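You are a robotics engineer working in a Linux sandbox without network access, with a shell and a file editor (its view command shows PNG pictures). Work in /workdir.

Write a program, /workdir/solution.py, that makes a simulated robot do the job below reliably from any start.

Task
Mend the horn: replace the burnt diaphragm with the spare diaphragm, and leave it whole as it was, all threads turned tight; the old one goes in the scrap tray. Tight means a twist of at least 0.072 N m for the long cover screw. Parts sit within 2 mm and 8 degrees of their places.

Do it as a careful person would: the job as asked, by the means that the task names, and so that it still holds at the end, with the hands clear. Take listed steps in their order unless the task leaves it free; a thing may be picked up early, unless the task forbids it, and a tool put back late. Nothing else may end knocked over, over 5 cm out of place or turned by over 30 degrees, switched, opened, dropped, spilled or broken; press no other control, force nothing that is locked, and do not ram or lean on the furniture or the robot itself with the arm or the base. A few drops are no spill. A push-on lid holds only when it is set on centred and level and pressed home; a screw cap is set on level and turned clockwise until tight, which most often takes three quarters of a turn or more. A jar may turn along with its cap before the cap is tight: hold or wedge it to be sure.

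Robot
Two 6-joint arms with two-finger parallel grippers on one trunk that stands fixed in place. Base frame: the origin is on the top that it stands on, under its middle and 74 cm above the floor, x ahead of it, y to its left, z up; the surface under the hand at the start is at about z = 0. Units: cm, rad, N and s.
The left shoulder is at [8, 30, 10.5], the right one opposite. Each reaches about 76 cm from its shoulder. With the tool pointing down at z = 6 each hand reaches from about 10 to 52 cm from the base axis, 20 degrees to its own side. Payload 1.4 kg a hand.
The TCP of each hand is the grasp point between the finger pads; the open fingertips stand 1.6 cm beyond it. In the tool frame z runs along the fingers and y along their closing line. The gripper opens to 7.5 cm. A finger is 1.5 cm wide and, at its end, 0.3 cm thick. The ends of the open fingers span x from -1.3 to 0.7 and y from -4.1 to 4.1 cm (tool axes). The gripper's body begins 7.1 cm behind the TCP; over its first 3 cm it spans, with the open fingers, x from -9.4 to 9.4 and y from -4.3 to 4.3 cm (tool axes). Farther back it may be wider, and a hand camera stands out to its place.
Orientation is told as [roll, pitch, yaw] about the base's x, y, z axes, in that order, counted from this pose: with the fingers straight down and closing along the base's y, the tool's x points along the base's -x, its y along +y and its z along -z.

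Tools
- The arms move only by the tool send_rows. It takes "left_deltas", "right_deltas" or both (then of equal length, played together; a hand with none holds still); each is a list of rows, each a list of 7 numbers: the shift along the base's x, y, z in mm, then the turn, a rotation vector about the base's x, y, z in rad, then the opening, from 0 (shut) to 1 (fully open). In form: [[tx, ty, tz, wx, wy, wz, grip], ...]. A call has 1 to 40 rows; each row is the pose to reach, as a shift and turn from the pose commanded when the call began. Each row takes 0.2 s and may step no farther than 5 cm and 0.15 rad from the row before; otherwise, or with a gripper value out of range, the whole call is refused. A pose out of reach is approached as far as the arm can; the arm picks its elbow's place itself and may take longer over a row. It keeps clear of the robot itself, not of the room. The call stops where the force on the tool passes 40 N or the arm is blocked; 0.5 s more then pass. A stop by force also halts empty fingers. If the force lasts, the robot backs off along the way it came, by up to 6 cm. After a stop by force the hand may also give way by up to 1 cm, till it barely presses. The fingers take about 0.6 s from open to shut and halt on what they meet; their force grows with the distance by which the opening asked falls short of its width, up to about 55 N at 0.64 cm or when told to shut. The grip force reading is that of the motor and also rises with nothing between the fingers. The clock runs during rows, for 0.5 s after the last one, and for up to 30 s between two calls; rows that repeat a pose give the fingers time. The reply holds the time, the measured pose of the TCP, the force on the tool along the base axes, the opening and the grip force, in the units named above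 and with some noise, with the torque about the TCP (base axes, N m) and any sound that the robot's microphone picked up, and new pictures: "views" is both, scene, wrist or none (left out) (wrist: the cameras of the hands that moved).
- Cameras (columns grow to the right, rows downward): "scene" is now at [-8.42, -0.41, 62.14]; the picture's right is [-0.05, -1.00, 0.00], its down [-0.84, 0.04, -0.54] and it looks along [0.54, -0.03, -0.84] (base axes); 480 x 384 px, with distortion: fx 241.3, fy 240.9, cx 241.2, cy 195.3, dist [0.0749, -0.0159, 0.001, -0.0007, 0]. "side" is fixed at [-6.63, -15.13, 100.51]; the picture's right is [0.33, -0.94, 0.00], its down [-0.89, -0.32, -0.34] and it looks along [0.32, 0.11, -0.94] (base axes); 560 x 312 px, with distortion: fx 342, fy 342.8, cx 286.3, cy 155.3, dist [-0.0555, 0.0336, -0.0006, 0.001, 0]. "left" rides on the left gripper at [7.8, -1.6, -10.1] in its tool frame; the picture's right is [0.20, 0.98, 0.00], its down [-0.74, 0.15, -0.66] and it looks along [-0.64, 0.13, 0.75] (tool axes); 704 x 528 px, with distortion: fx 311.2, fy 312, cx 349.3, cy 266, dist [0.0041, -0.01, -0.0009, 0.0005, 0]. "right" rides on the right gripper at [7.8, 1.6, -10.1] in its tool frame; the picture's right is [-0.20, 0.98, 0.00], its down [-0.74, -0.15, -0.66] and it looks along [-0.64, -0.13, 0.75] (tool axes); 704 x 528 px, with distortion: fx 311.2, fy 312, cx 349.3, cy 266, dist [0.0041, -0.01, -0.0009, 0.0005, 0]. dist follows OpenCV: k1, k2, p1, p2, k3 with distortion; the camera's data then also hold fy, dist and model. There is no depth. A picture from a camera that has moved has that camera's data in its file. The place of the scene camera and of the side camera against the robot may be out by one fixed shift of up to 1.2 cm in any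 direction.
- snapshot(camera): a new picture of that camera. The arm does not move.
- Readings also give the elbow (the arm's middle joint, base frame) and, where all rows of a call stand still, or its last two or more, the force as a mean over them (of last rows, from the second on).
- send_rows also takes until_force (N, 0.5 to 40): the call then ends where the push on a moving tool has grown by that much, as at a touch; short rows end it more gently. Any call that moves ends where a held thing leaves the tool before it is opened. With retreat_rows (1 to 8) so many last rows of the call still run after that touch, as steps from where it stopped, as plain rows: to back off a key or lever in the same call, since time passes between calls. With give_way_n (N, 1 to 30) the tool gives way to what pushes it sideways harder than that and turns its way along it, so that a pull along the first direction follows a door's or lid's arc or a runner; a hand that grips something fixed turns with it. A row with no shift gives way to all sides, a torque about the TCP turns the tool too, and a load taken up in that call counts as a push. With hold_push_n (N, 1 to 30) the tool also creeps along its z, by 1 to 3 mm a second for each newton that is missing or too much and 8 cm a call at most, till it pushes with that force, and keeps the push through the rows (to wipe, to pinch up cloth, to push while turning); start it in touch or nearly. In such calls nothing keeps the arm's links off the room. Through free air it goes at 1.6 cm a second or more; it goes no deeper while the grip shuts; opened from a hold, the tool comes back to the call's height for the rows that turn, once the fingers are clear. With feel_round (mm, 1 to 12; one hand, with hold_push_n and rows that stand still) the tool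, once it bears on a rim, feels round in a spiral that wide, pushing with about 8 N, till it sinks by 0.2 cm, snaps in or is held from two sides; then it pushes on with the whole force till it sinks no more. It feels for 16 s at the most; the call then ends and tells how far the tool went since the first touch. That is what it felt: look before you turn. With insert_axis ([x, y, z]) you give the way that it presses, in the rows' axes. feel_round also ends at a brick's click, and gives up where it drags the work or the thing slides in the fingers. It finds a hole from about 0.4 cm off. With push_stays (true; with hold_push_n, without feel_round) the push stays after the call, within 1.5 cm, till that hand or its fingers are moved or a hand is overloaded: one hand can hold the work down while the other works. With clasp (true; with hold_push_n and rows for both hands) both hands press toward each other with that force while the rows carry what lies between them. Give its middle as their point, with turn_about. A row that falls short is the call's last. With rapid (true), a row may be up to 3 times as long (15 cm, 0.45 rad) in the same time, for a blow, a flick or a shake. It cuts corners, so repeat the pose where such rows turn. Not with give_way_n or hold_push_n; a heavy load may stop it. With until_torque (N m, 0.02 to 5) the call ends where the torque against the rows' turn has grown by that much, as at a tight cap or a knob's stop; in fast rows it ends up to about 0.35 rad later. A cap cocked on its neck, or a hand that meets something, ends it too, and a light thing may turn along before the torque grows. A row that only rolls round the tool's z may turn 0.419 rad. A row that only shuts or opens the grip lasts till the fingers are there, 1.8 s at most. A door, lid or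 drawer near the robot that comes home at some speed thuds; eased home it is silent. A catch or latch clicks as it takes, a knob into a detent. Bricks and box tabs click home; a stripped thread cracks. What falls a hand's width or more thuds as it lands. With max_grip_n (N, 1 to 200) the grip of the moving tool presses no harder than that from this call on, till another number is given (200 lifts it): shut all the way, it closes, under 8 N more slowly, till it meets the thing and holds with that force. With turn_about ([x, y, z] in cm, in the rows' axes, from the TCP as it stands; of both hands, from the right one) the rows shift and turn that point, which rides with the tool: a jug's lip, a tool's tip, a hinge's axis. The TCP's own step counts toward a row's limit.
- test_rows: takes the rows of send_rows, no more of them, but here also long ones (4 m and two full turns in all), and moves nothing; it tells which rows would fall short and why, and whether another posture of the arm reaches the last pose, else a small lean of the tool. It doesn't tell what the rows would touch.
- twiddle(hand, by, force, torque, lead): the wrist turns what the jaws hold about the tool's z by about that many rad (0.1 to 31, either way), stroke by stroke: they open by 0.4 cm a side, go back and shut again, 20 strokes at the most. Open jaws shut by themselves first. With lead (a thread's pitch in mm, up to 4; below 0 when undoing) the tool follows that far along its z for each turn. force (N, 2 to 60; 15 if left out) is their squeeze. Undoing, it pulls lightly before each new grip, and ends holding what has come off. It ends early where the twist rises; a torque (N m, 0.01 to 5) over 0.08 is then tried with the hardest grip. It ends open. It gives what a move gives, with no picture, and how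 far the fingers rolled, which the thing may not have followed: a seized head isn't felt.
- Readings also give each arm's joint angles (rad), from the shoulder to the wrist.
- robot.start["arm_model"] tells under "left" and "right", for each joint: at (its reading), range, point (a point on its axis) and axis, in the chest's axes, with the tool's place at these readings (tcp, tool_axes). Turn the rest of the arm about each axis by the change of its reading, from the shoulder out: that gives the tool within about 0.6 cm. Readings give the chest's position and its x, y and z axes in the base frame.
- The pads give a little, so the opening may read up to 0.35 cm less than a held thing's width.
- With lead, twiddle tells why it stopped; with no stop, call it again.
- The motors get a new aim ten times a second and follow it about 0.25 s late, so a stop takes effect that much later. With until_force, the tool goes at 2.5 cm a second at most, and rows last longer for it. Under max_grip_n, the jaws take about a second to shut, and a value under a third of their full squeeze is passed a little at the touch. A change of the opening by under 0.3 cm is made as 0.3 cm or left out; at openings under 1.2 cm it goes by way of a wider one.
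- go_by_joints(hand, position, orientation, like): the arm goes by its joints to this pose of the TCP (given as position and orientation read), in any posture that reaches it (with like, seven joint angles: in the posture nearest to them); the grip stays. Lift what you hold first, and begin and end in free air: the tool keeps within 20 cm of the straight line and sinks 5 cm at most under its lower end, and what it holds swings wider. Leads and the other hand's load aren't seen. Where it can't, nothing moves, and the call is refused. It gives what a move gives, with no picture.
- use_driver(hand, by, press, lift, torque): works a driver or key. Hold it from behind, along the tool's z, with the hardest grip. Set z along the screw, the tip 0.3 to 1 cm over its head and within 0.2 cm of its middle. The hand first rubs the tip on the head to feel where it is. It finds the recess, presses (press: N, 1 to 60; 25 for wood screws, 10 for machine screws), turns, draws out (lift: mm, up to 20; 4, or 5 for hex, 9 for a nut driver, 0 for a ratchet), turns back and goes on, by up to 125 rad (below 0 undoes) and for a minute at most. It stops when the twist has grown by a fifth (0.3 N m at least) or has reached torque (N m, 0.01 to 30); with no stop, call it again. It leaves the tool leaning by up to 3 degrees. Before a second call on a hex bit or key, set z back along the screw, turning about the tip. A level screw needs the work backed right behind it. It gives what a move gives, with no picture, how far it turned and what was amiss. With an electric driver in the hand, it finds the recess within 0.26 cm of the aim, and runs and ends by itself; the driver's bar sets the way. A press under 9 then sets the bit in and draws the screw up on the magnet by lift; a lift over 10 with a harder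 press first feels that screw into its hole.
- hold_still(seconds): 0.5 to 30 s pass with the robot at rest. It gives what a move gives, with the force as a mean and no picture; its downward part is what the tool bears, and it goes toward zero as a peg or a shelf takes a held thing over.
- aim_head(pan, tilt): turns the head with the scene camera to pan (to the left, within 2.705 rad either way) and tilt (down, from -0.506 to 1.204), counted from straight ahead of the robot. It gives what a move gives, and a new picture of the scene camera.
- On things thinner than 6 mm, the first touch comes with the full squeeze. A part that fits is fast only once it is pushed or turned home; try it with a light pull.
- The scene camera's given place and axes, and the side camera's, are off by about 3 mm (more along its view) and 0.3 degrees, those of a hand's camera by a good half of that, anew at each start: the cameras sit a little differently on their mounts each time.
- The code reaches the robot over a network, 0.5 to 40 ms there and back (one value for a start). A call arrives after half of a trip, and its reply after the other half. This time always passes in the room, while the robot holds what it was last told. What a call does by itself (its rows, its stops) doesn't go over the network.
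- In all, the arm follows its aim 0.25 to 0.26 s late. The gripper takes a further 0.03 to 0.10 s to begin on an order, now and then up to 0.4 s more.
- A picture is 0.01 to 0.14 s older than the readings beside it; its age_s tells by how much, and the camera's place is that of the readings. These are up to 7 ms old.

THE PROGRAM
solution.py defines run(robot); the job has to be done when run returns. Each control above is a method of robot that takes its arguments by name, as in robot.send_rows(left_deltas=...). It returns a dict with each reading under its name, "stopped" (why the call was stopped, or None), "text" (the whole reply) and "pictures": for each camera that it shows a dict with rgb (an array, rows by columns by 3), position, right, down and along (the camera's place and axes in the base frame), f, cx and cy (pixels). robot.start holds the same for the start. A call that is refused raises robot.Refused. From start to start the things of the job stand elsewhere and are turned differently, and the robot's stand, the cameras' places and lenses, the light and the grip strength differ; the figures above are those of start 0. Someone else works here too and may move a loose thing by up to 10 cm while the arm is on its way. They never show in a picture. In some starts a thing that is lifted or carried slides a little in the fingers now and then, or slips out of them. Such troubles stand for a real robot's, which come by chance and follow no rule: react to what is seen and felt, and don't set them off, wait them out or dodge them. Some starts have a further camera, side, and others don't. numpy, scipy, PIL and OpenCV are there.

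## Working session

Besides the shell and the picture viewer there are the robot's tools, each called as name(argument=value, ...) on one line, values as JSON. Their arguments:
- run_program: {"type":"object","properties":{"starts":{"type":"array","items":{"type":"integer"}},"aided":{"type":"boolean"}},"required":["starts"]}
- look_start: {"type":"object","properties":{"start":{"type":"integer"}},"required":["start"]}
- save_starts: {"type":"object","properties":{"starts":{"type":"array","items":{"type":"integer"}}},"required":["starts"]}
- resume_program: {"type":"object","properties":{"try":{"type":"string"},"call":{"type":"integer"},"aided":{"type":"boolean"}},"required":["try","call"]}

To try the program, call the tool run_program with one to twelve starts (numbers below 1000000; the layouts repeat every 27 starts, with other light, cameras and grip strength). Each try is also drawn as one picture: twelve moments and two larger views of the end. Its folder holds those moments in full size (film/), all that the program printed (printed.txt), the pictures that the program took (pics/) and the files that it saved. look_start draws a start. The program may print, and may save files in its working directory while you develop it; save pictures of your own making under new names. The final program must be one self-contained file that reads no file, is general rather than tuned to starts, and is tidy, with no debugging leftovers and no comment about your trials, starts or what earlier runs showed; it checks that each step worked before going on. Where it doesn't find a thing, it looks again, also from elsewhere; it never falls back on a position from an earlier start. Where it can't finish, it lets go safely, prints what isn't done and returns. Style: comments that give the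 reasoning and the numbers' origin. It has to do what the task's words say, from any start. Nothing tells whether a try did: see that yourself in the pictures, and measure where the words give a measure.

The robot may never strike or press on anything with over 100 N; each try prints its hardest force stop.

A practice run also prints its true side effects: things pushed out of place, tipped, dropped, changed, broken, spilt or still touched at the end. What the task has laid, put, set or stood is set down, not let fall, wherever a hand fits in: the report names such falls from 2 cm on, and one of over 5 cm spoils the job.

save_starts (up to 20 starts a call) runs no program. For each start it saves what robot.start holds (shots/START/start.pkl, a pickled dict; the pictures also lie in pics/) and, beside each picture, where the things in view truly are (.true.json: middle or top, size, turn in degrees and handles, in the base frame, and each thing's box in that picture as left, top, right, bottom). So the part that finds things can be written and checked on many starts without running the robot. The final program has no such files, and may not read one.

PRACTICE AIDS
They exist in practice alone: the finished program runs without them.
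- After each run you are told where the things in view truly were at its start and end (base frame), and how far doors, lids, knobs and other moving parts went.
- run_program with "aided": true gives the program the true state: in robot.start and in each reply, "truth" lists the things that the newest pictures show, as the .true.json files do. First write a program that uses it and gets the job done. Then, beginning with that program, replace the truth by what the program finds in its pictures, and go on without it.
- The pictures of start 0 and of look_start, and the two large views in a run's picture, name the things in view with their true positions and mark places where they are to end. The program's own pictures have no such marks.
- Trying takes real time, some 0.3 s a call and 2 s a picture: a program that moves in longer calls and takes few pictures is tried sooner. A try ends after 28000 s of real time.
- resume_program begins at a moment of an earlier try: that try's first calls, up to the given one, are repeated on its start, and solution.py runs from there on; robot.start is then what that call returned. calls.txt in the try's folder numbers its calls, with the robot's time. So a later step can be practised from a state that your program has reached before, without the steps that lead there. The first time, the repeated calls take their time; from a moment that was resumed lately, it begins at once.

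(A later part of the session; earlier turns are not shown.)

View /workdir/v/a.png

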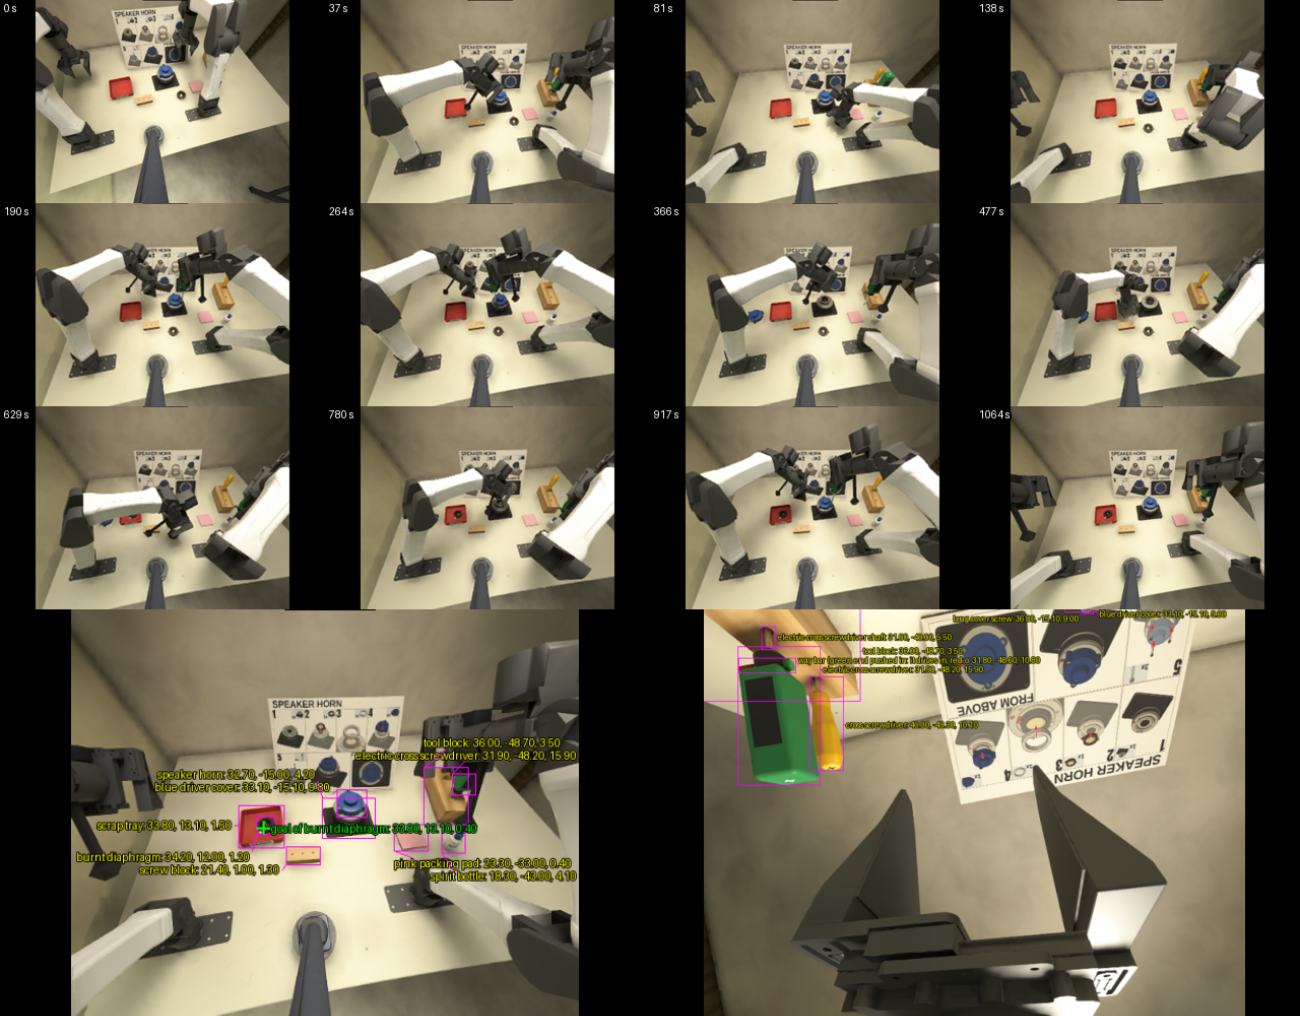

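```bash
cd /workdir; wc -l src/*.py; cat src/a_head.py src/b_vision.py
```

```text
    78 src/a_head.py
   492 src/b_vision.py
   440 src/c_arm.py
    65 src/d_models.py
   275 src/e_bench.py
   333 src/f_parts.py
   340 src/g_job.py
    17 src/h_run.py
  2040 total
import collections
import contextlib
import itertools

import cv2
import numpy as np
from scipy.spatial.distance import cdist


# ---------------------------------------------------------------- geometry
# Poses are 4 x 4 matrices; lengths are in cm and angles in rad throughout.

UP = np.array([0., 0., 1.])


def rot(w):
    return cv2.Rodrigues(np.array(w, float))[0]


def rotvec(R):
    sine = np.array([R[2, 1] - R[1, 2], R[0, 2] - R[2, 0], R[1, 0] - R[0, 1]]) / 2
    size = np.linalg.norm(sine)
    angle = np.arctan2(size, (np.trace(R) - 1) / 2)
    return sine * angle / max(size, 1e-12) if angle < 3 else cv2.Rodrigues(np.array(R))[0].ravel()


def frame(R=np.eye(3), p=(0, 0, 0)):
    T = np.eye(4)
    T[:3, :3], T[:3, 3] = R, p
    return T


def shift(x=0., y=0., z=0.):
    return frame(p=(x, y, z))


def upright(p, yaw=0.):
    return frame(rot(yaw * UP), p)


def inv(T):
    return frame(T[:3, :3].T, -T[:3, :3].T @ T[:3, 3])


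def apply(T, points):
    return np.asarray(points, float) @ T[:3, :3].T + T[:3, 3]


def nudge(T, d):
    """T shifted by d[:3] and turned by d[3:], both in its own axes."""
    return T @ frame(rot(d[3:]), d[:3])


def gap(A, B):
    """The nudge that takes A to B."""
    D = inv(A) @ B
    return np.r_[D[:3, 3], rotvec(D[:3, :3])]


def blend(A, B, share):
    return nudge(A, share * gap(A, B))


def yaw_of(T):
    return np.arctan2(T[1, 0], T[0, 0])


def heading_of(hand):
    return np.arctan2(-hand[0, 1], hand[1, 1])


def wrap(angle):
    return (angle + np.pi) % (2 * np.pi) - np.pi


def hand_pose(p, heading, tilt):
    """TCP at p, closing line level, fingers leaning by tilt from straight down toward heading."""
    return frame(rot(heading * UP) @ rot([0, -tilt, 0]) @ np.diag([-1., 1., -1.]), p)


# ---------------------------------------------------------------- pictures

class View:
    """One picture with its lens. Colours are kept as (brightness, blueness, redness)."""

    def __init__(self, picture):
        self.focal = np.array([picture['f'], picture.get('fy', picture['f'])])
        self.centre = np.array([picture['cx'], picture['cy']])
        self.dist = np.array(picture.get('dist', np.zeros(5)), float)
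        u, _, vt = np.linalg.svd(np.array([picture[k] for k in ('right', 'down', 'along')], float).T)
        self.pose = frame(u @ vt, picture['position'])
        # Most of the brighter pixels are table; scaling them to its colour evens out light and cast.
        pixels = picture['rgb'][::4, ::4].reshape(-1, 3)
        bright = pixels[np.argsort(pixels.sum(1))[len(pixels) * 6 // 10:len(pixels) * 9 // 10]]
        self.rgb = (picture['rgb'] * ([170, 163, 135] / np.median(bright, axis=0))).astype(np.float32)
        r, g, b = np.moveaxis(self.rgb, 2, 0)
        self.colour = cv2.GaussianBlur(np.dstack([.3 * r + .5 * g + .2 * b, b - (r + g) / 2, r - g]), (0, 0), .7)
        self.light = cv2.blur(self.colour[..., 0], (9, 9))
        self.hidden = np.zeros(r.shape, bool)
        self.gauged = []        # the arms whose pose this picture has confirmed so far

    def pixel(self, points):
        """Pixels of points in the camera's axes (OpenCV's lens model)."""
        a, b = np.moveaxis(points[..., :2] / np.maximum(points[..., 2:], .1), -1, 0)
        k1, k2, p1, p2, k3 = self.dist
        r2 = np.minimum(a * a + b * b, 3.)
        k = 1 + r2 * (k1 + r2 * (k2 + r2 * k3))
        return np.stack([a * k + 2 * p1 * a * b + p2 * (r2 + 2 * a * a),
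                         b * k + p1 * (r2 + 2 * b * b) + 2 * p2 * a * b], -1) * self.focal + self.centre

    def ray(self, pixels):
        pixels = np.asarray(pixels, float)
        ray = np.concatenate([(pixels - self.centre) / self.focal, np.ones_like(pixels[..., :1])], -1)
        for _ in range(6):
            ray[..., :2] += (pixels - self.pixel(ray)) / self.focal
        return ray

    def shows(self, pixels, border=4):
        rows, columns = self.hidden.shape
        u, v = np.round(pixels).astype(int).T
        inside = (u >= border) & (v >= border) & (u < columns - border) & (v < rows - border)
        return inside & ~self.hidden[v.clip(0, rows - 1), u.clip(0, columns - 1)]

    def sample(self, pixels):
        pixels = pixels.astype(np.float32)
        return cv2.remap(self.colour, pixels[..., 0], pixels[..., 1], cv2.INTER_LINEAR,
                         borderMode=cv2.BORDER_REPLICATE)


# Mean and spread of each material's (brightness, blueness, redness), read off the pictures.
MATERIALS = {
    'table': ((150, -30, 6), (40, 11, 4)), 'black': ((30, -2, 0), (12, 5, 4)),
    'steel': ((115, -15, 3), (40, 22, 6)), 'chrome': ((120, -8, 0), (60, 12, 6)),
    'bright': ((145, -20, 3), (35, 12, 6)), 'gold': ((95, -45, 10), (50, 20, 10)),
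    'blue': ((62, 46, -20), (22, 14, 9)), 'red': ((85, -50, 100), (30, 20, 25)),
    'wood': ((115, -56, 28), (30, 12, 6)), 'yellow': ((130, -125, 40), (30, 25, 15)),
    'green': ((65, -15, -46), (22, 12, 14)), 'pink': ((155, -26, 50), (35, 12, 12))}
MEAN, SPREAD = np.array(list(MATERIALS.values()), float).transpose(1, 0, 2)
BLACK, STEEL, SHINY, BLUE = (list(MATERIALS).index(name) for name in ('black', 'steel', 'bright', 'blue'))
COLOURED = [BLACK, *range(BLUE, len(MATERIALS))]


def labels(view):
    """The material that each pixel looks most like. Shade changes the brightness but hardly the hue."""
    hue, hues = (colour[..., 1:] / (colour[..., :1] + 15) * [1, 1.5] for colour in (view.colour, MEAN))
    label = ((hue[:, :, None] - hues) ** 2).sum(3).argmin(2)
    plain = label < BLUE
    label[plain] = np.where(view.colour[plain, 0] < 100, BLACK, 0)
    return label


def line_points(a, b, step):
    """Points along a line, each with the line's direction: rows of six."""
    length = np.linalg.norm(b - a)
    shares = np.linspace(0, 1, int(length / step) + 3)[1:-1, None]
    return np.c_[a + shares * (b - a), 0 * shares + (b - a) / length]


def grazing(eye, centre, radius):
    """The two directions from a circle's centre to where lines from eye touch it."""
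    away = eye - centre
    swing = np.arccos(min(1, radius / np.linalg.norm(away)))
    return [np.array([np.cos(a), np.sin(a)]) for a in np.arctan2(away[1], away[0]) + np.array([swing, -swing])]


def slab(eye, rays, low, high):
    a, b = (low - eye) / rays, (high - eye) / rays
    return np.minimum(a, b), np.maximum(a, b)


class Box:
    """A box between x, y and z limits whose edges are rounded by fillet.

    Outline points lie step apart and keep trim away from the corners; with step 0 it only hides things.
    """

    def __init__(self, material, x, y, z, fillet=0., trim=0., step=.3):
        self.material = list(MATERIALS).index(material)
        limits = np.array([(-e, e) if np.isscalar(e) else e for e in (x, y, z)], float)
        self.middle, self.core = limits.mean(1), np.ptp(limits, axis=1) / 2 - fillet
        self.fillet, self.trim, self.step = fillet, trim, step
        self.faces = np.eye(3)
        if fillet:
            slants = [[np.cos(a), np.sin(a), 0] for a in np.pi / 8 * np.array([1, 2, 3, 5, 6, 7])]
            self.faces = np.vstack([self.faces] + [np.roll(slants, k, axis=1) for k in range(3)])

    def hit(self, eye, rays):
        """How far along each ray it is met; inf where it is missed."""
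        half = abs(self.faces) @ self.core + self.fillet
        enter, leave = slab(self.faces @ (eye - self.middle), rays @ self.faces.T, -half, half)
        enter, leave = enter.max(1), leave.min(1)
        return np.where((enter < leave) & (enter > 0), enter, np.inf)

    def outline(self, eye):
        parts = [np.zeros((0, 6))]
        for k, signs in itertools.product(range(3 if self.step else 0), itertools.product((1, -1), repeat=2)):
            others = [(k + 1) % 3, (k + 2) % 3]
            corner = self.core[others] * signs
            outs = grazing((eye - self.middle)[others], corner, self.fillet) if self.fillet else [np.zeros(2)]
            for out in outs:
                if (out * signs >= 0).all() and self.core[k] > self.trim:
                    a, b = [np.roll([end * (self.core[k] - self.trim), *(corner + self.fillet * out)], k)
                            for end in (-1, 1)]
                    parts.append(line_points(self.middle + a, self.middle + b, self.step))
        return np.vstack(parts)

    def distance(self, points):
        beyond = abs(points - self.middle) - self.core
        return np.linalg.norm(np.maximum(beyond, 0), axis=1) + np.minimum(beyond.max(1), 0) - self.fillet

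    def corners(self):
        return self.middle + (self.core + self.fillet) * list(itertools.product((1, -1), repeat=3))


class Drum:
    """An upright cylinder, or with a bore a tube.

    edges names those that show as sharp lines: top, bottom, sides, inner top (i), inner bottom (j).
    """

    def __init__(self, material, radius, z, at=(0, 0), bore=0., edges='tbs', step=.3):
        self.material = list(MATERIALS).index(material)
        self.radius, self.z, self.at = radius, z, np.array(at, float)
        self.bore, self.edges, self.step = bore, edges, step

    def hit(self, eye, rays):
        def within(radius):
            o, d = eye[:2] - self.at, rays[:, :2]
            a, b = (d * d).sum(1), d @ o
            root = b * b - a * (o @ o - radius ** 2)
            half = np.sqrt(np.maximum(root, 0))
            return np.where(root > 0, (-b - half) / a, np.inf), np.where(root > 0, (half - b) / a, -np.inf)

        (a, b), (c, d) = slab(eye[2], rays[:, 2], *self.z), within(self.radius)
        enter, leave = np.maximum(a, c), np.minimum(b, d)
        if self.bore:
            a, b = within(self.bore)
            enter = np.where((enter > a) & (enter < b), b, enter)
        return np.where((enter < leave) & (enter > 0), enter, np.inf)

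    def outline(self, eye):
        parts, (low, high) = [np.zeros((0, 6))], self.z
        for name, radius, z in (('t', self.radius, high), ('b', self.radius, low),
                                ('i', self.bore, high), ('j', self.bore, low)):
            if name in self.edges:
                a = np.linspace(0, 2 * np.pi, max(16, int(2 * np.pi * radius / self.step)), endpoint=False)
                c, s = np.cos(a), np.sin(a)
                parts.append(np.c_[self.at + radius * np.c_[c, s], 0 * a + z, -s, c, 0 * a])
        for out in grazing(eye[:2], self.at, self.radius) if 's' in self.edges else []:
            foot = self.at + self.radius * out
            parts.append(line_points(np.r_[foot, low], np.r_[foot, high], self.step))
        return np.vstack(parts)

    def distance(self, points):
        beyond = np.c_[np.linalg.norm(points[:, :2] - self.at, axis=1) - self.radius,
                       np.maximum(self.z[0] - points[:, 2], points[:, 2] - self.z[1])]
        return np.linalg.norm(np.maximum(beyond, 0), axis=1) + np.minimum(beyond.max(1), 0)

    def corners(self):
        angles = np.linspace(0, 2 * np.pi, 8 if self.radius > 1 else 3, endpoint=False)
        return np.array([[*self.at + self.radius * np.array([np.cos(a), np.sin(a)]), z] for a in angles for z in self.z])


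class Rod(Drum):
    """A thin shiny drum. It mirrors the room, so it is found by its width and not by its colour."""

    def __init__(self, radius, z):
        super().__init__('chrome', radius, z, edges='')


def cast(scene, rays):
    """Depth and material of the first solid on each ray; scene lists (solids, their pose in the camera)."""
    depth, material = np.full(len(rays), np.inf), np.zeros(len(rays), int)
    for solids, T in scene:
        eye, turned = inv(T)[:3, 3], rays @ T[:3, :3] + 1e-9
        for solid in solids:
            reach = solid.hit(eye, turned)
            material[reach < depth] = solid.material
            depth = np.minimum(depth, reach)
    return depth, material


class Edges:
    """The points of a model's outline that are in sight and have a change of colour across them."""

    def __init__(self, view, solids, T, others=()):
        rows = np.vstack([s.outline(inv(T)[:3, 3]) for s in solids])
        seen = apply(T, rows[:, :3])
        rows = rows[(seen[:, 2] > 2) & view.shows(view.pixel(seen))]
        seen = apply(T, rows[:, :3])
        pixels = view.pixel(seen)
        along = view.pixel(apply(T, rows[:, :3] + .01 * rows[:, 3:])) - pixels
        normals = np.c_[-along[:, 1], along[:, 0]] / (np.linalg.norm(along, axis=1, keepdims=True) + 1e-9)
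        # Rays 0.4 and 2 px to either side tell whether the edge is hidden, and what lies beside it.
        rays, across = seen / seen[:, 2:], np.c_[normals / view.focal, np.zeros(len(rows))]
        depth, material = cast([(solids, T), *others], np.vstack([rays + k * across for k in (.4, -.4, 2, -2)]))
        depth, material = depth.reshape(4, -1)[:2], material.reshape(4, -1)
        keep = (depth.max(0) > seen[:, 2] - .15) & (depth.min(0) > seen[:, 2] - .6)
        keep &= (material[0] == material[2]) & (material[1] == material[3])
        # The steel plate mirrors what stands on it, so no edge shows at the foot of that.
        keep &= ~((material[:2] == STEEL).any(0) & (rows[:, 2] < .3))
        shiny = keep & np.isin(material[:2], (SHINY, BLUE)).any(0)
        step = MEAN[material[0]] - MEAN[material[1]]
        weights = step / (SPREAD[material[0]] ** 2 + SPREAD[material[1]] ** 2)
        contrast = (weights * step).sum(1)
        keep = keep & (contrast > 2) | shiny
        self.points, self.pixels, self.normals = rows[keep, :3], pixels[keep], normals[keep]
        # The expected step scores 1; in shade, where all steps are smaller, they count for more.
        expected = (MEAN[material[0], 0] + MEAN[material[1], 0])[keep] / 2
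        light = view.light[tuple(np.round(self.pixels).astype(int).T[::-1])]
        self.weights = weights[keep] * (np.clip((expected + 25) / (light + 25), .8, 1.7) / (contrast[keep] + 1e-9))[:, None]
        # Bright metal may be lighter or darker than what is beside it: a step either way will do.
        self.shiny = shiny[keep]
        self.weights[self.shiny] = np.outer(5 / (light[self.shiny] + 25), [1, .5, 0])


def match(view, pixels, normals, weights, reach, either=False):
    """For each point the nearby picture edge along its normal, and how much it is trusted (0 to 1)."""
    offsets = np.arange(-reach, reach + .01, .5)
    across, along = normals[:, None], np.c_[normals[:, 1], -normals[:, 0]][:, None]
    at = pixels[:, None] + offsets[:, None] * across
    step = sum(view.sample(at + k * along + 1.2 * across) - view.sample(at + k * along - 1.2 * across)
               for k in (-1.5, 0, 1.5)) / 3
    step *= weights[:, None]
    strength = np.where(np.reshape(either, (-1, 1)), np.linalg.norm(step, axis=2), step.sum(2))
    before, here, after = strength[:, :-2], strength[:, 1:-1], strength[:, 2:]
    score = np.where((here >= before) & (here > after),
                     np.minimum(here, .6) * (1 - .5 * (offsets[1:-1] / reach) ** 2), -1)
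    best = np.arange(len(pixels)), score.argmax(1)
    bend = np.minimum(before[best] - 2 * here[best] + after[best], -1e-6)
    offset = offsets[1:-1][best[1]] + .25 * (before[best] - after[best]) / bend
    trust = np.where(score[best] > 0, np.clip((here[best] - .1) / .3, 0, 1), 0)
    return pixels + np.where(trust > 0, offset, 0)[:, None] * normals, trust


def match_rod(view, rod, T, others, reach):
    """Points on a rod's axis, their normals and places in the picture, and how much these are trusted."""
    points = np.outer(np.arange(*rod.z, .2)[1:], UP)
    seen = apply(T, points)
    pixels = view.pixel(seen)
    along = (pixels[-1] - pixels[0]) / np.linalg.norm(pixels[-1] - pixels[0])
    normal = np.array([-along[1], along[0]])
    half = np.linalg.norm(view.pixel(seen + rod.radius * np.cross(T[:3, 2], seen) /
                                     np.linalg.norm(np.cross(T[:3, 2], seen), axis=1, keepdims=True)) - pixels, axis=1)
    offsets, across = np.arange(-reach, reach + .01, .25), np.arange(-reach - 12, reach + 12, .5)
    at = pixels[:, None] + across[:, None] * normal
    change = sum(view.sample(at + k * along + .5 * normal) - view.sample(at + k * along - .5 * normal)
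                 for k in (-2, 0, 2)) / 3
    # The rod is a band in which the colour keeps changing, with calm on both sides; blur widens it by 1.5 px.
    busy = 1 - np.exp(-((change * [1, 1.5, 2]) ** 2).sum(2) / 4 ** 2)
    beyond = abs(across - offsets[:, None]) - half[:, None, None] - 1.5
    score = (busy[:, None] * -np.sin(np.pi * np.clip(beyond / 4, -1, 1))).sum(2)
    free = view.shows(pixels - 5 * normal) & view.shows(pixels + 5 * normal)
    free &= cast(others, seen / seen[:, 2:])[0] > seen[:, 2]
    score = cv2.blur(score * free[:, None], (1, 11))
    trust = np.clip(score.max(1) / 3, 0, 1) * free
    return points, np.tile(normal, (len(points), 1)), pixels + offsets[score.argmax(1), None] * normal, trust


def best_shift(view, edges, reach, sharp):
    """The shift in the picture, of up to reach pixels, at which the whole outline fits best.

    If sharp, only sharp edges count, and not the soft shadows that lie round everything.
    """
    smooth, stride = cv2.GaussianBlur(view.colour, (0, 0), 1.8), 1 if sharp else 2
    picture = 1.5 * (view.colour - smooth) if sharp else smooth
    slopes = [cv2.Sobel(picture, -1, dx, 1 - dx) * .6 * ~view.hidden[..., None] for dx in (1, 0)]
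    gx, gy = [np.pad(g, ((reach, reach), (reach, reach), (0, 0))) for g in slopes]
    some = slice(None, None, max(1, len(edges.pixels) // 200))
    score = 0
    for (u, v), (nx, ny), w, either in zip(np.round(edges.pixels[some]).astype(int), edges.normals[some],
                                           edges.weights[some], edges.shiny[some]):
        window = np.s_[v:v + 2 * reach + 1:stride, u:u + 2 * reach + 1:stride]
        step = (gx[window] * nx + gy[window] * ny) * w
        score = score + np.clip(np.linalg.norm(step, axis=2) if either else step.sum(2), -.15, .45)
    row, column = np.unravel_index(score.argmax(), score.shape)
    return stride * np.array([column, row]) - reach


def pixel_slopes(view, T, points, normals):
    """How far each point moves along its normal in the picture for each of the six nudges of T."""
    seen = apply(T, points)
    base = view.pixel(seen)
    g = np.stack([((view.pixel(seen + 1e-3 * axis) - base) * normals).sum(1) * 1e3 for axis in T[:3, :3].T], 1)
    return base, np.c_[g, np.cross(points, g)]


class Fit:
    """The pose of a model in the camera that puts its outline on the picture's edges.

    guess and doubt (its covariance) are what is known beforehand. share is the part of the outline
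    that ends within a pixel of an edge, count the number of such points.
    """
    # Neighbouring points err alike, so each counts as a measurement good to 0.8 px only.
    NOISE = .8

    def __init__(self, view, solids, guess, doubt, others=(), start=None):
        self.pose, self.prior, self.doubt = guess if start is None else start, doubt, doubt
        self.share, self.count, self.needed = 0., 0, .45
        known = np.linalg.inv(doubt)
        edges = Edges(view, solids, self.pose, others)
        if len(edges.points) < 12:
            return
        _, J = pixel_slopes(view, self.pose, edges.points, edges.normals)
        unsure = 3 * np.sqrt(((J @ doubt) * J).sum(1).max())
        # In the wrong place up to 0.4 of an outline meets edges by chance, and more if it may roam.
        # But the ring mirrors the table and the burnt diaphragm is black on black: they show only half of theirs.
        self.needed = np.interp(unsure, (10, 30), (.45, .56)) * (.72 if solids in (RING, BURNT) else 1)
        for reach, sharp in ((70, False), (14, True)) if unsure > 9 and start is None else ():
            edges = Edges(view, solids, self.pose, others)
            if len(edges.points) < 12:
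                return
            _, J = pixel_slopes(view, self.pose, edges.points, edges.normals)
            wanted = edges.normals @ best_shift(view, edges, int(min(unsure, reach)), sharp)
            self.pose = nudge(self.pose, np.linalg.solve(
                J.T @ J / 50 + known, J.T @ wanted / 50 + known @ gap(self.pose, guess)))
        for reach in (9, 7, 5, 4, 3, 2.5, 2.5)[0 if unsure > 5 else 2:]:
            edges = Edges(view, solids, self.pose, others)
            if len(edges.points) < 12:
                return
            found = [(edges.points, edges.normals, *match(view, edges.pixels, edges.normals, edges.weights, reach, edges.shiny))]
            found += [match_rod(view, solid, self.pose, others, reach) for solid in solids if isinstance(solid, Rod)]
            points, normals, aims, trust = (np.concatenate(part) for part in zip(*found))
            for _ in range(3):
                pixels, J = pixel_slopes(view, self.pose, points, normals)
                miss = ((aims - pixels) * normals).sum(1)
                weight = trust / (1 + (4 * miss / reach) ** 2) ** 2 / (self.NOISE * reach / 2.5) ** 2
                info = J.T @ (J * weight[:, None]) + known
                self.pose = nudge(self.pose, np.linalg.solve(
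                    info, J.T @ (weight * miss) + known @ gap(self.pose, guess)))
        self.good, self.points = (trust > .3) & (abs(miss) < 1), points
        self.doubt, self.count = np.linalg.inv(info), int(self.good.sum())
        self.share = self.good[:len(edges.points)].mean()

    def sound(self):
        return self.share > self.needed and self.count >= 18


def tab_turn(view, solids, T, others):
    """By how much a part fitted at T is turned wrong; 0 unless its tabs or lugs clearly fit better elsewhere.

    Its round outline fits at any turn, and a fit may lay one side of a tab on the other side.
    """
    turns, scores = np.radians(np.arange(-30, 31, 1.5)) * (2 if solids is COVER else 1), []
    for turn in turns:
        edges = Edges(view, solids, T @ upright(0 * UP, turn), others)
        tabs = np.linalg.norm(edges.points[:, :2], axis=1) > solids[0].radius + .05
        if tabs.sum() < 3:
            scores.append(0)
            continue
        aims, trust = match(view, edges.pixels[tabs], edges.normals[tabs], edges.weights[tabs], 2, edges.shiny[tabs])
        scores.append(trust @ np.exp(-((aims - edges.pixels[tabs]) ** 2).sum(1) / 1.5) / (tabs.sum() + 10))
    here = np.max(scores, where=abs(turns) < .06, initial=.25)
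    return turns[np.argmax(scores)] if max(scores) > 1.3 * here else 0


# The two fingers as a hand camera sees them: corners in the right tool's axes, y counted from the
# finger's inner face (measured from the pictures). The left hand is the mirror image.
FINGER_OUTLINES = (
    np.array([[-4.93, -.22, -3.15], [-.7, -.01, 1.66], [.49, -.06, 1.87], [.64, -.28, 1.74],
              [.65, -.75, -1.02], [.57, -2.36, -4.7], [.42, -2.49, -6.74]]),
    np.array([[.58, 2.5, -6.1], [.61, 2.5, -5.22], [.63, .74, -1.02], [.63, .26, 1.78],
              [.39, .02, 2.05], [-1.08, -.04, 1.14], [-6.37, .3, -4.77]]))


def finger_outlines(mirror, width):
    return [(outline + [0, side * width / 2, 0]) * [1, mirror, 1] for side, outline in zip((-1, 1), FINGER_OUTLINES)]


def hide_gripper(view, mount, mirror, width):
    """Mark the part of a hand camera's picture that the gripper itself covers."""
    w = width / 2
    first, second = finger_outlines(mirror, width)
    slide = np.array([[.5, -2.5 - w, -6.7], [.6, 3.7 - w, -6.2], [-2, 3.7 - w, -6.2], [.6, 3.7 - w, -7.6],
                      [.5, -2.5 - w, -7.2]]) * [1, mirror, 1]
    root = np.array([[.6, 2.5 + w, -6.1], [-6, 3.2 + w, -5.5], [-8, 3.2 + w, -7.2], [-8, w, -7.2],
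                     [.6, w, -6.1]]) * [1, mirror, 1]
    body = np.array([[x, y, z] for x, z in ((.7, -7.4), (-8, -7), (2, -12)) for y in (4.4, -4.4)])
    mask = np.zeros(view.hidden.shape, np.uint8)
    for corners in (first, second, slide, body, np.vstack([first[[0, 5, 6]], slide[:1]]),
                    np.vstack([second[[0, 6]], root])):
        pixels = view.pixel(apply(inv(mount), corners)).round().astype(np.int32)
        cv2.fillPoly(mask, [pixels if corners is first or corners is second else cv2.convexHull(pixels)], 1)
    mask[470:, 150:560] = 1
    view.hidden = cv2.dilate(mask, cv2.getStructuringElement(cv2.MORPH_ELLIPSE, (11, 11))) > 0


def fit_mount(view, given, mirror, width):
    """Where the camera really sits in the tool's axes: a millimetre or two from the given place."""
    points, directions = [], []
    for outline in finger_outlines(mirror, width):
        for a, b in zip(outline, outline[1:]):
            length = np.linalg.norm(b - a)
            for share in np.linspace(0, 1, max(2, int(length / .15)) + 2)[1:-1]:
                if (a + share * (b - a))[0] > -3:
                    points.append(apply(inv(given), a + share * (b - a)))
                    directions.append(given[:3, :3].T @ (b - a) / length)
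    points, directions = np.array(points), np.array(directions)
    T, known = np.eye(4), np.diag(np.r_[[.2] * 3, [.004] * 3] ** -2)
    for reach in (10, 8, 6, 4, 3, 2.5, 2.5):
        pixels = view.pixel(apply(T, points))
        along = view.pixel(apply(T, points + .01 * directions)) - pixels
        normals = mirror * np.c_[-along[:, 1], along[:, 0]] / np.linalg.norm(along, axis=1, keepdims=True)
        aims, trust = match(view, pixels, normals, np.tile([1 / 90, 0, 0], (len(points), 1)), reach)
        for _ in range(3):
            pixels, J = pixel_slopes(view, T, points, normals)
            miss = ((aims - pixels) * normals).sum(1)
            weight = trust / (1 + (4 * miss / reach) ** 2) ** 2 / (reach / 2.5) ** 2
            T = nudge(T, np.linalg.solve(J.T @ (J * weight[:, None]) + known,
                                         J.T @ (weight * miss) + known @ gap(T, np.eye(4))))
    return given @ inv(T)


def patches(view, label, colour, height, areas):
    """The places, at that height, of the patches of that colour and size."""
    mask = (label == list(MATERIALS).index(colour)) & ~view.hidden
    _, _, stats, centres = cv2.connectedComponentsWithStats(mask.astype(np.uint8))
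    rays = view.ray(centres[1:]) @ view.pose[:3, :3].T
    depths = (height - view.pose[2, 3]) / np.minimum(rays[:, 2], -1e-3)
    sizes = stats[1:, cv2.CC_STAT_AREA] * depths ** 2 / view.focal.prod()
    return (view.pose[:3, 3] + rays * depths[:, None])[(depths > 0) & (sizes > areas[0]) & (sizes < areas[1])]


def dark_rings(view, radii, gleaming=False):
    """Poses, the likeliest first, at which the table shows a dark ring, turned by where it is reddest.

    The picture is redrawn as a map at the height of a diaphragm's top. At one of the radii the ring
    has to be darker than what is round most of it and, if gleaming, than its middle.
    """
    step = .35
    grid = np.moveaxis(np.mgrid[0:62:step, -62:62:step, 1:2][..., 0], 0, -1)
    seen = apply(inv(view.pose), grid)
    pixels = view.pixel(seen)
    shown = view.shows(pixels.reshape(-1, 2)).reshape(grid.shape[:2]) & (seen[..., 2] > 2)
    light, _, red = np.moveaxis(view.sample(pixels), 2, 0)

    def around(values, radius, count):
        return np.array([np.roll(values, np.round(-radius / step * np.array([np.cos(a), np.sin(a)])).astype(int), (0, 1))
                         for a in np.linspace(0, 2 * np.pi, count, endpoint=False)])

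    shade = np.where(shown, np.log(light + 20), np.nan)
    ring = np.min([around(shade, radius, 12) for radius in radii], axis=0)
    score = np.quantile(np.nan_to_num(around(shade, max(radii) + 1.6, 12) - ring), .4, axis=0)
    if gleaming:
        score = np.minimum(score, np.median(np.nan_to_num(around(shade, .5, 4).max(0) - ring), axis=0))
    score = cv2.blur(score, (3, 3))
    peaks = np.argwhere((score > .15) & (score == cv2.dilate(score, np.ones((15, 15)))))
    redness = np.max([around(shown * red / (light + 20), radius, 36) for radius in (2.7, 3.1, 3.5)], axis=0)
    return [upright(grid[i, j] - UP, np.radians(90 + 10 * redness[:, i, j].argmax()))
            for i, j in sorted(peaks, key=lambda peak: -score[tuple(peak)])]


def agreement(view, label, scene):
    """How much of the solids in scene has their colours in the picture, each colour counting alike."""
    corners = view.pixel(np.vstack([apply(T, solid.corners()) for solids, T in scene for solid in solids]))
    pixels = np.stack(np.meshgrid(*np.linspace(corners.min(0), corners.max(0), 40).T), -1).reshape(-1, 2)
    pixels = pixels[view.shows(pixels)]
    material = cast(scene, view.ray(pixels))[1]
    found = label[tuple(pixels.round().astype(int).T[::-1])]
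    shares = [np.mean(found[material == k] == k) for k in COLOURED if (material == k).sum() > 5]
    return np.mean(shares) if shares else 1.


def hide_spheres(view, spheres):
    """Mark the part of the picture that these spheres (base axes) cover, with 1 cm to spare."""
    mask, seen = np.zeros(view.hidden.shape, np.uint8), apply(inv(view.pose), spheres[:, :3])
    for point, pixel, radius in zip(seen, view.pixel(seen), spheres[:, 3] + 1):
        if point[2] > max(radius, .6 * np.linalg.norm(point[:2])):
            cv2.circle(mask, pixel.round().astype(int), int(view.focal[0] * radius / point[2]), 1, -1)
    view.hidden |= mask > 0
```

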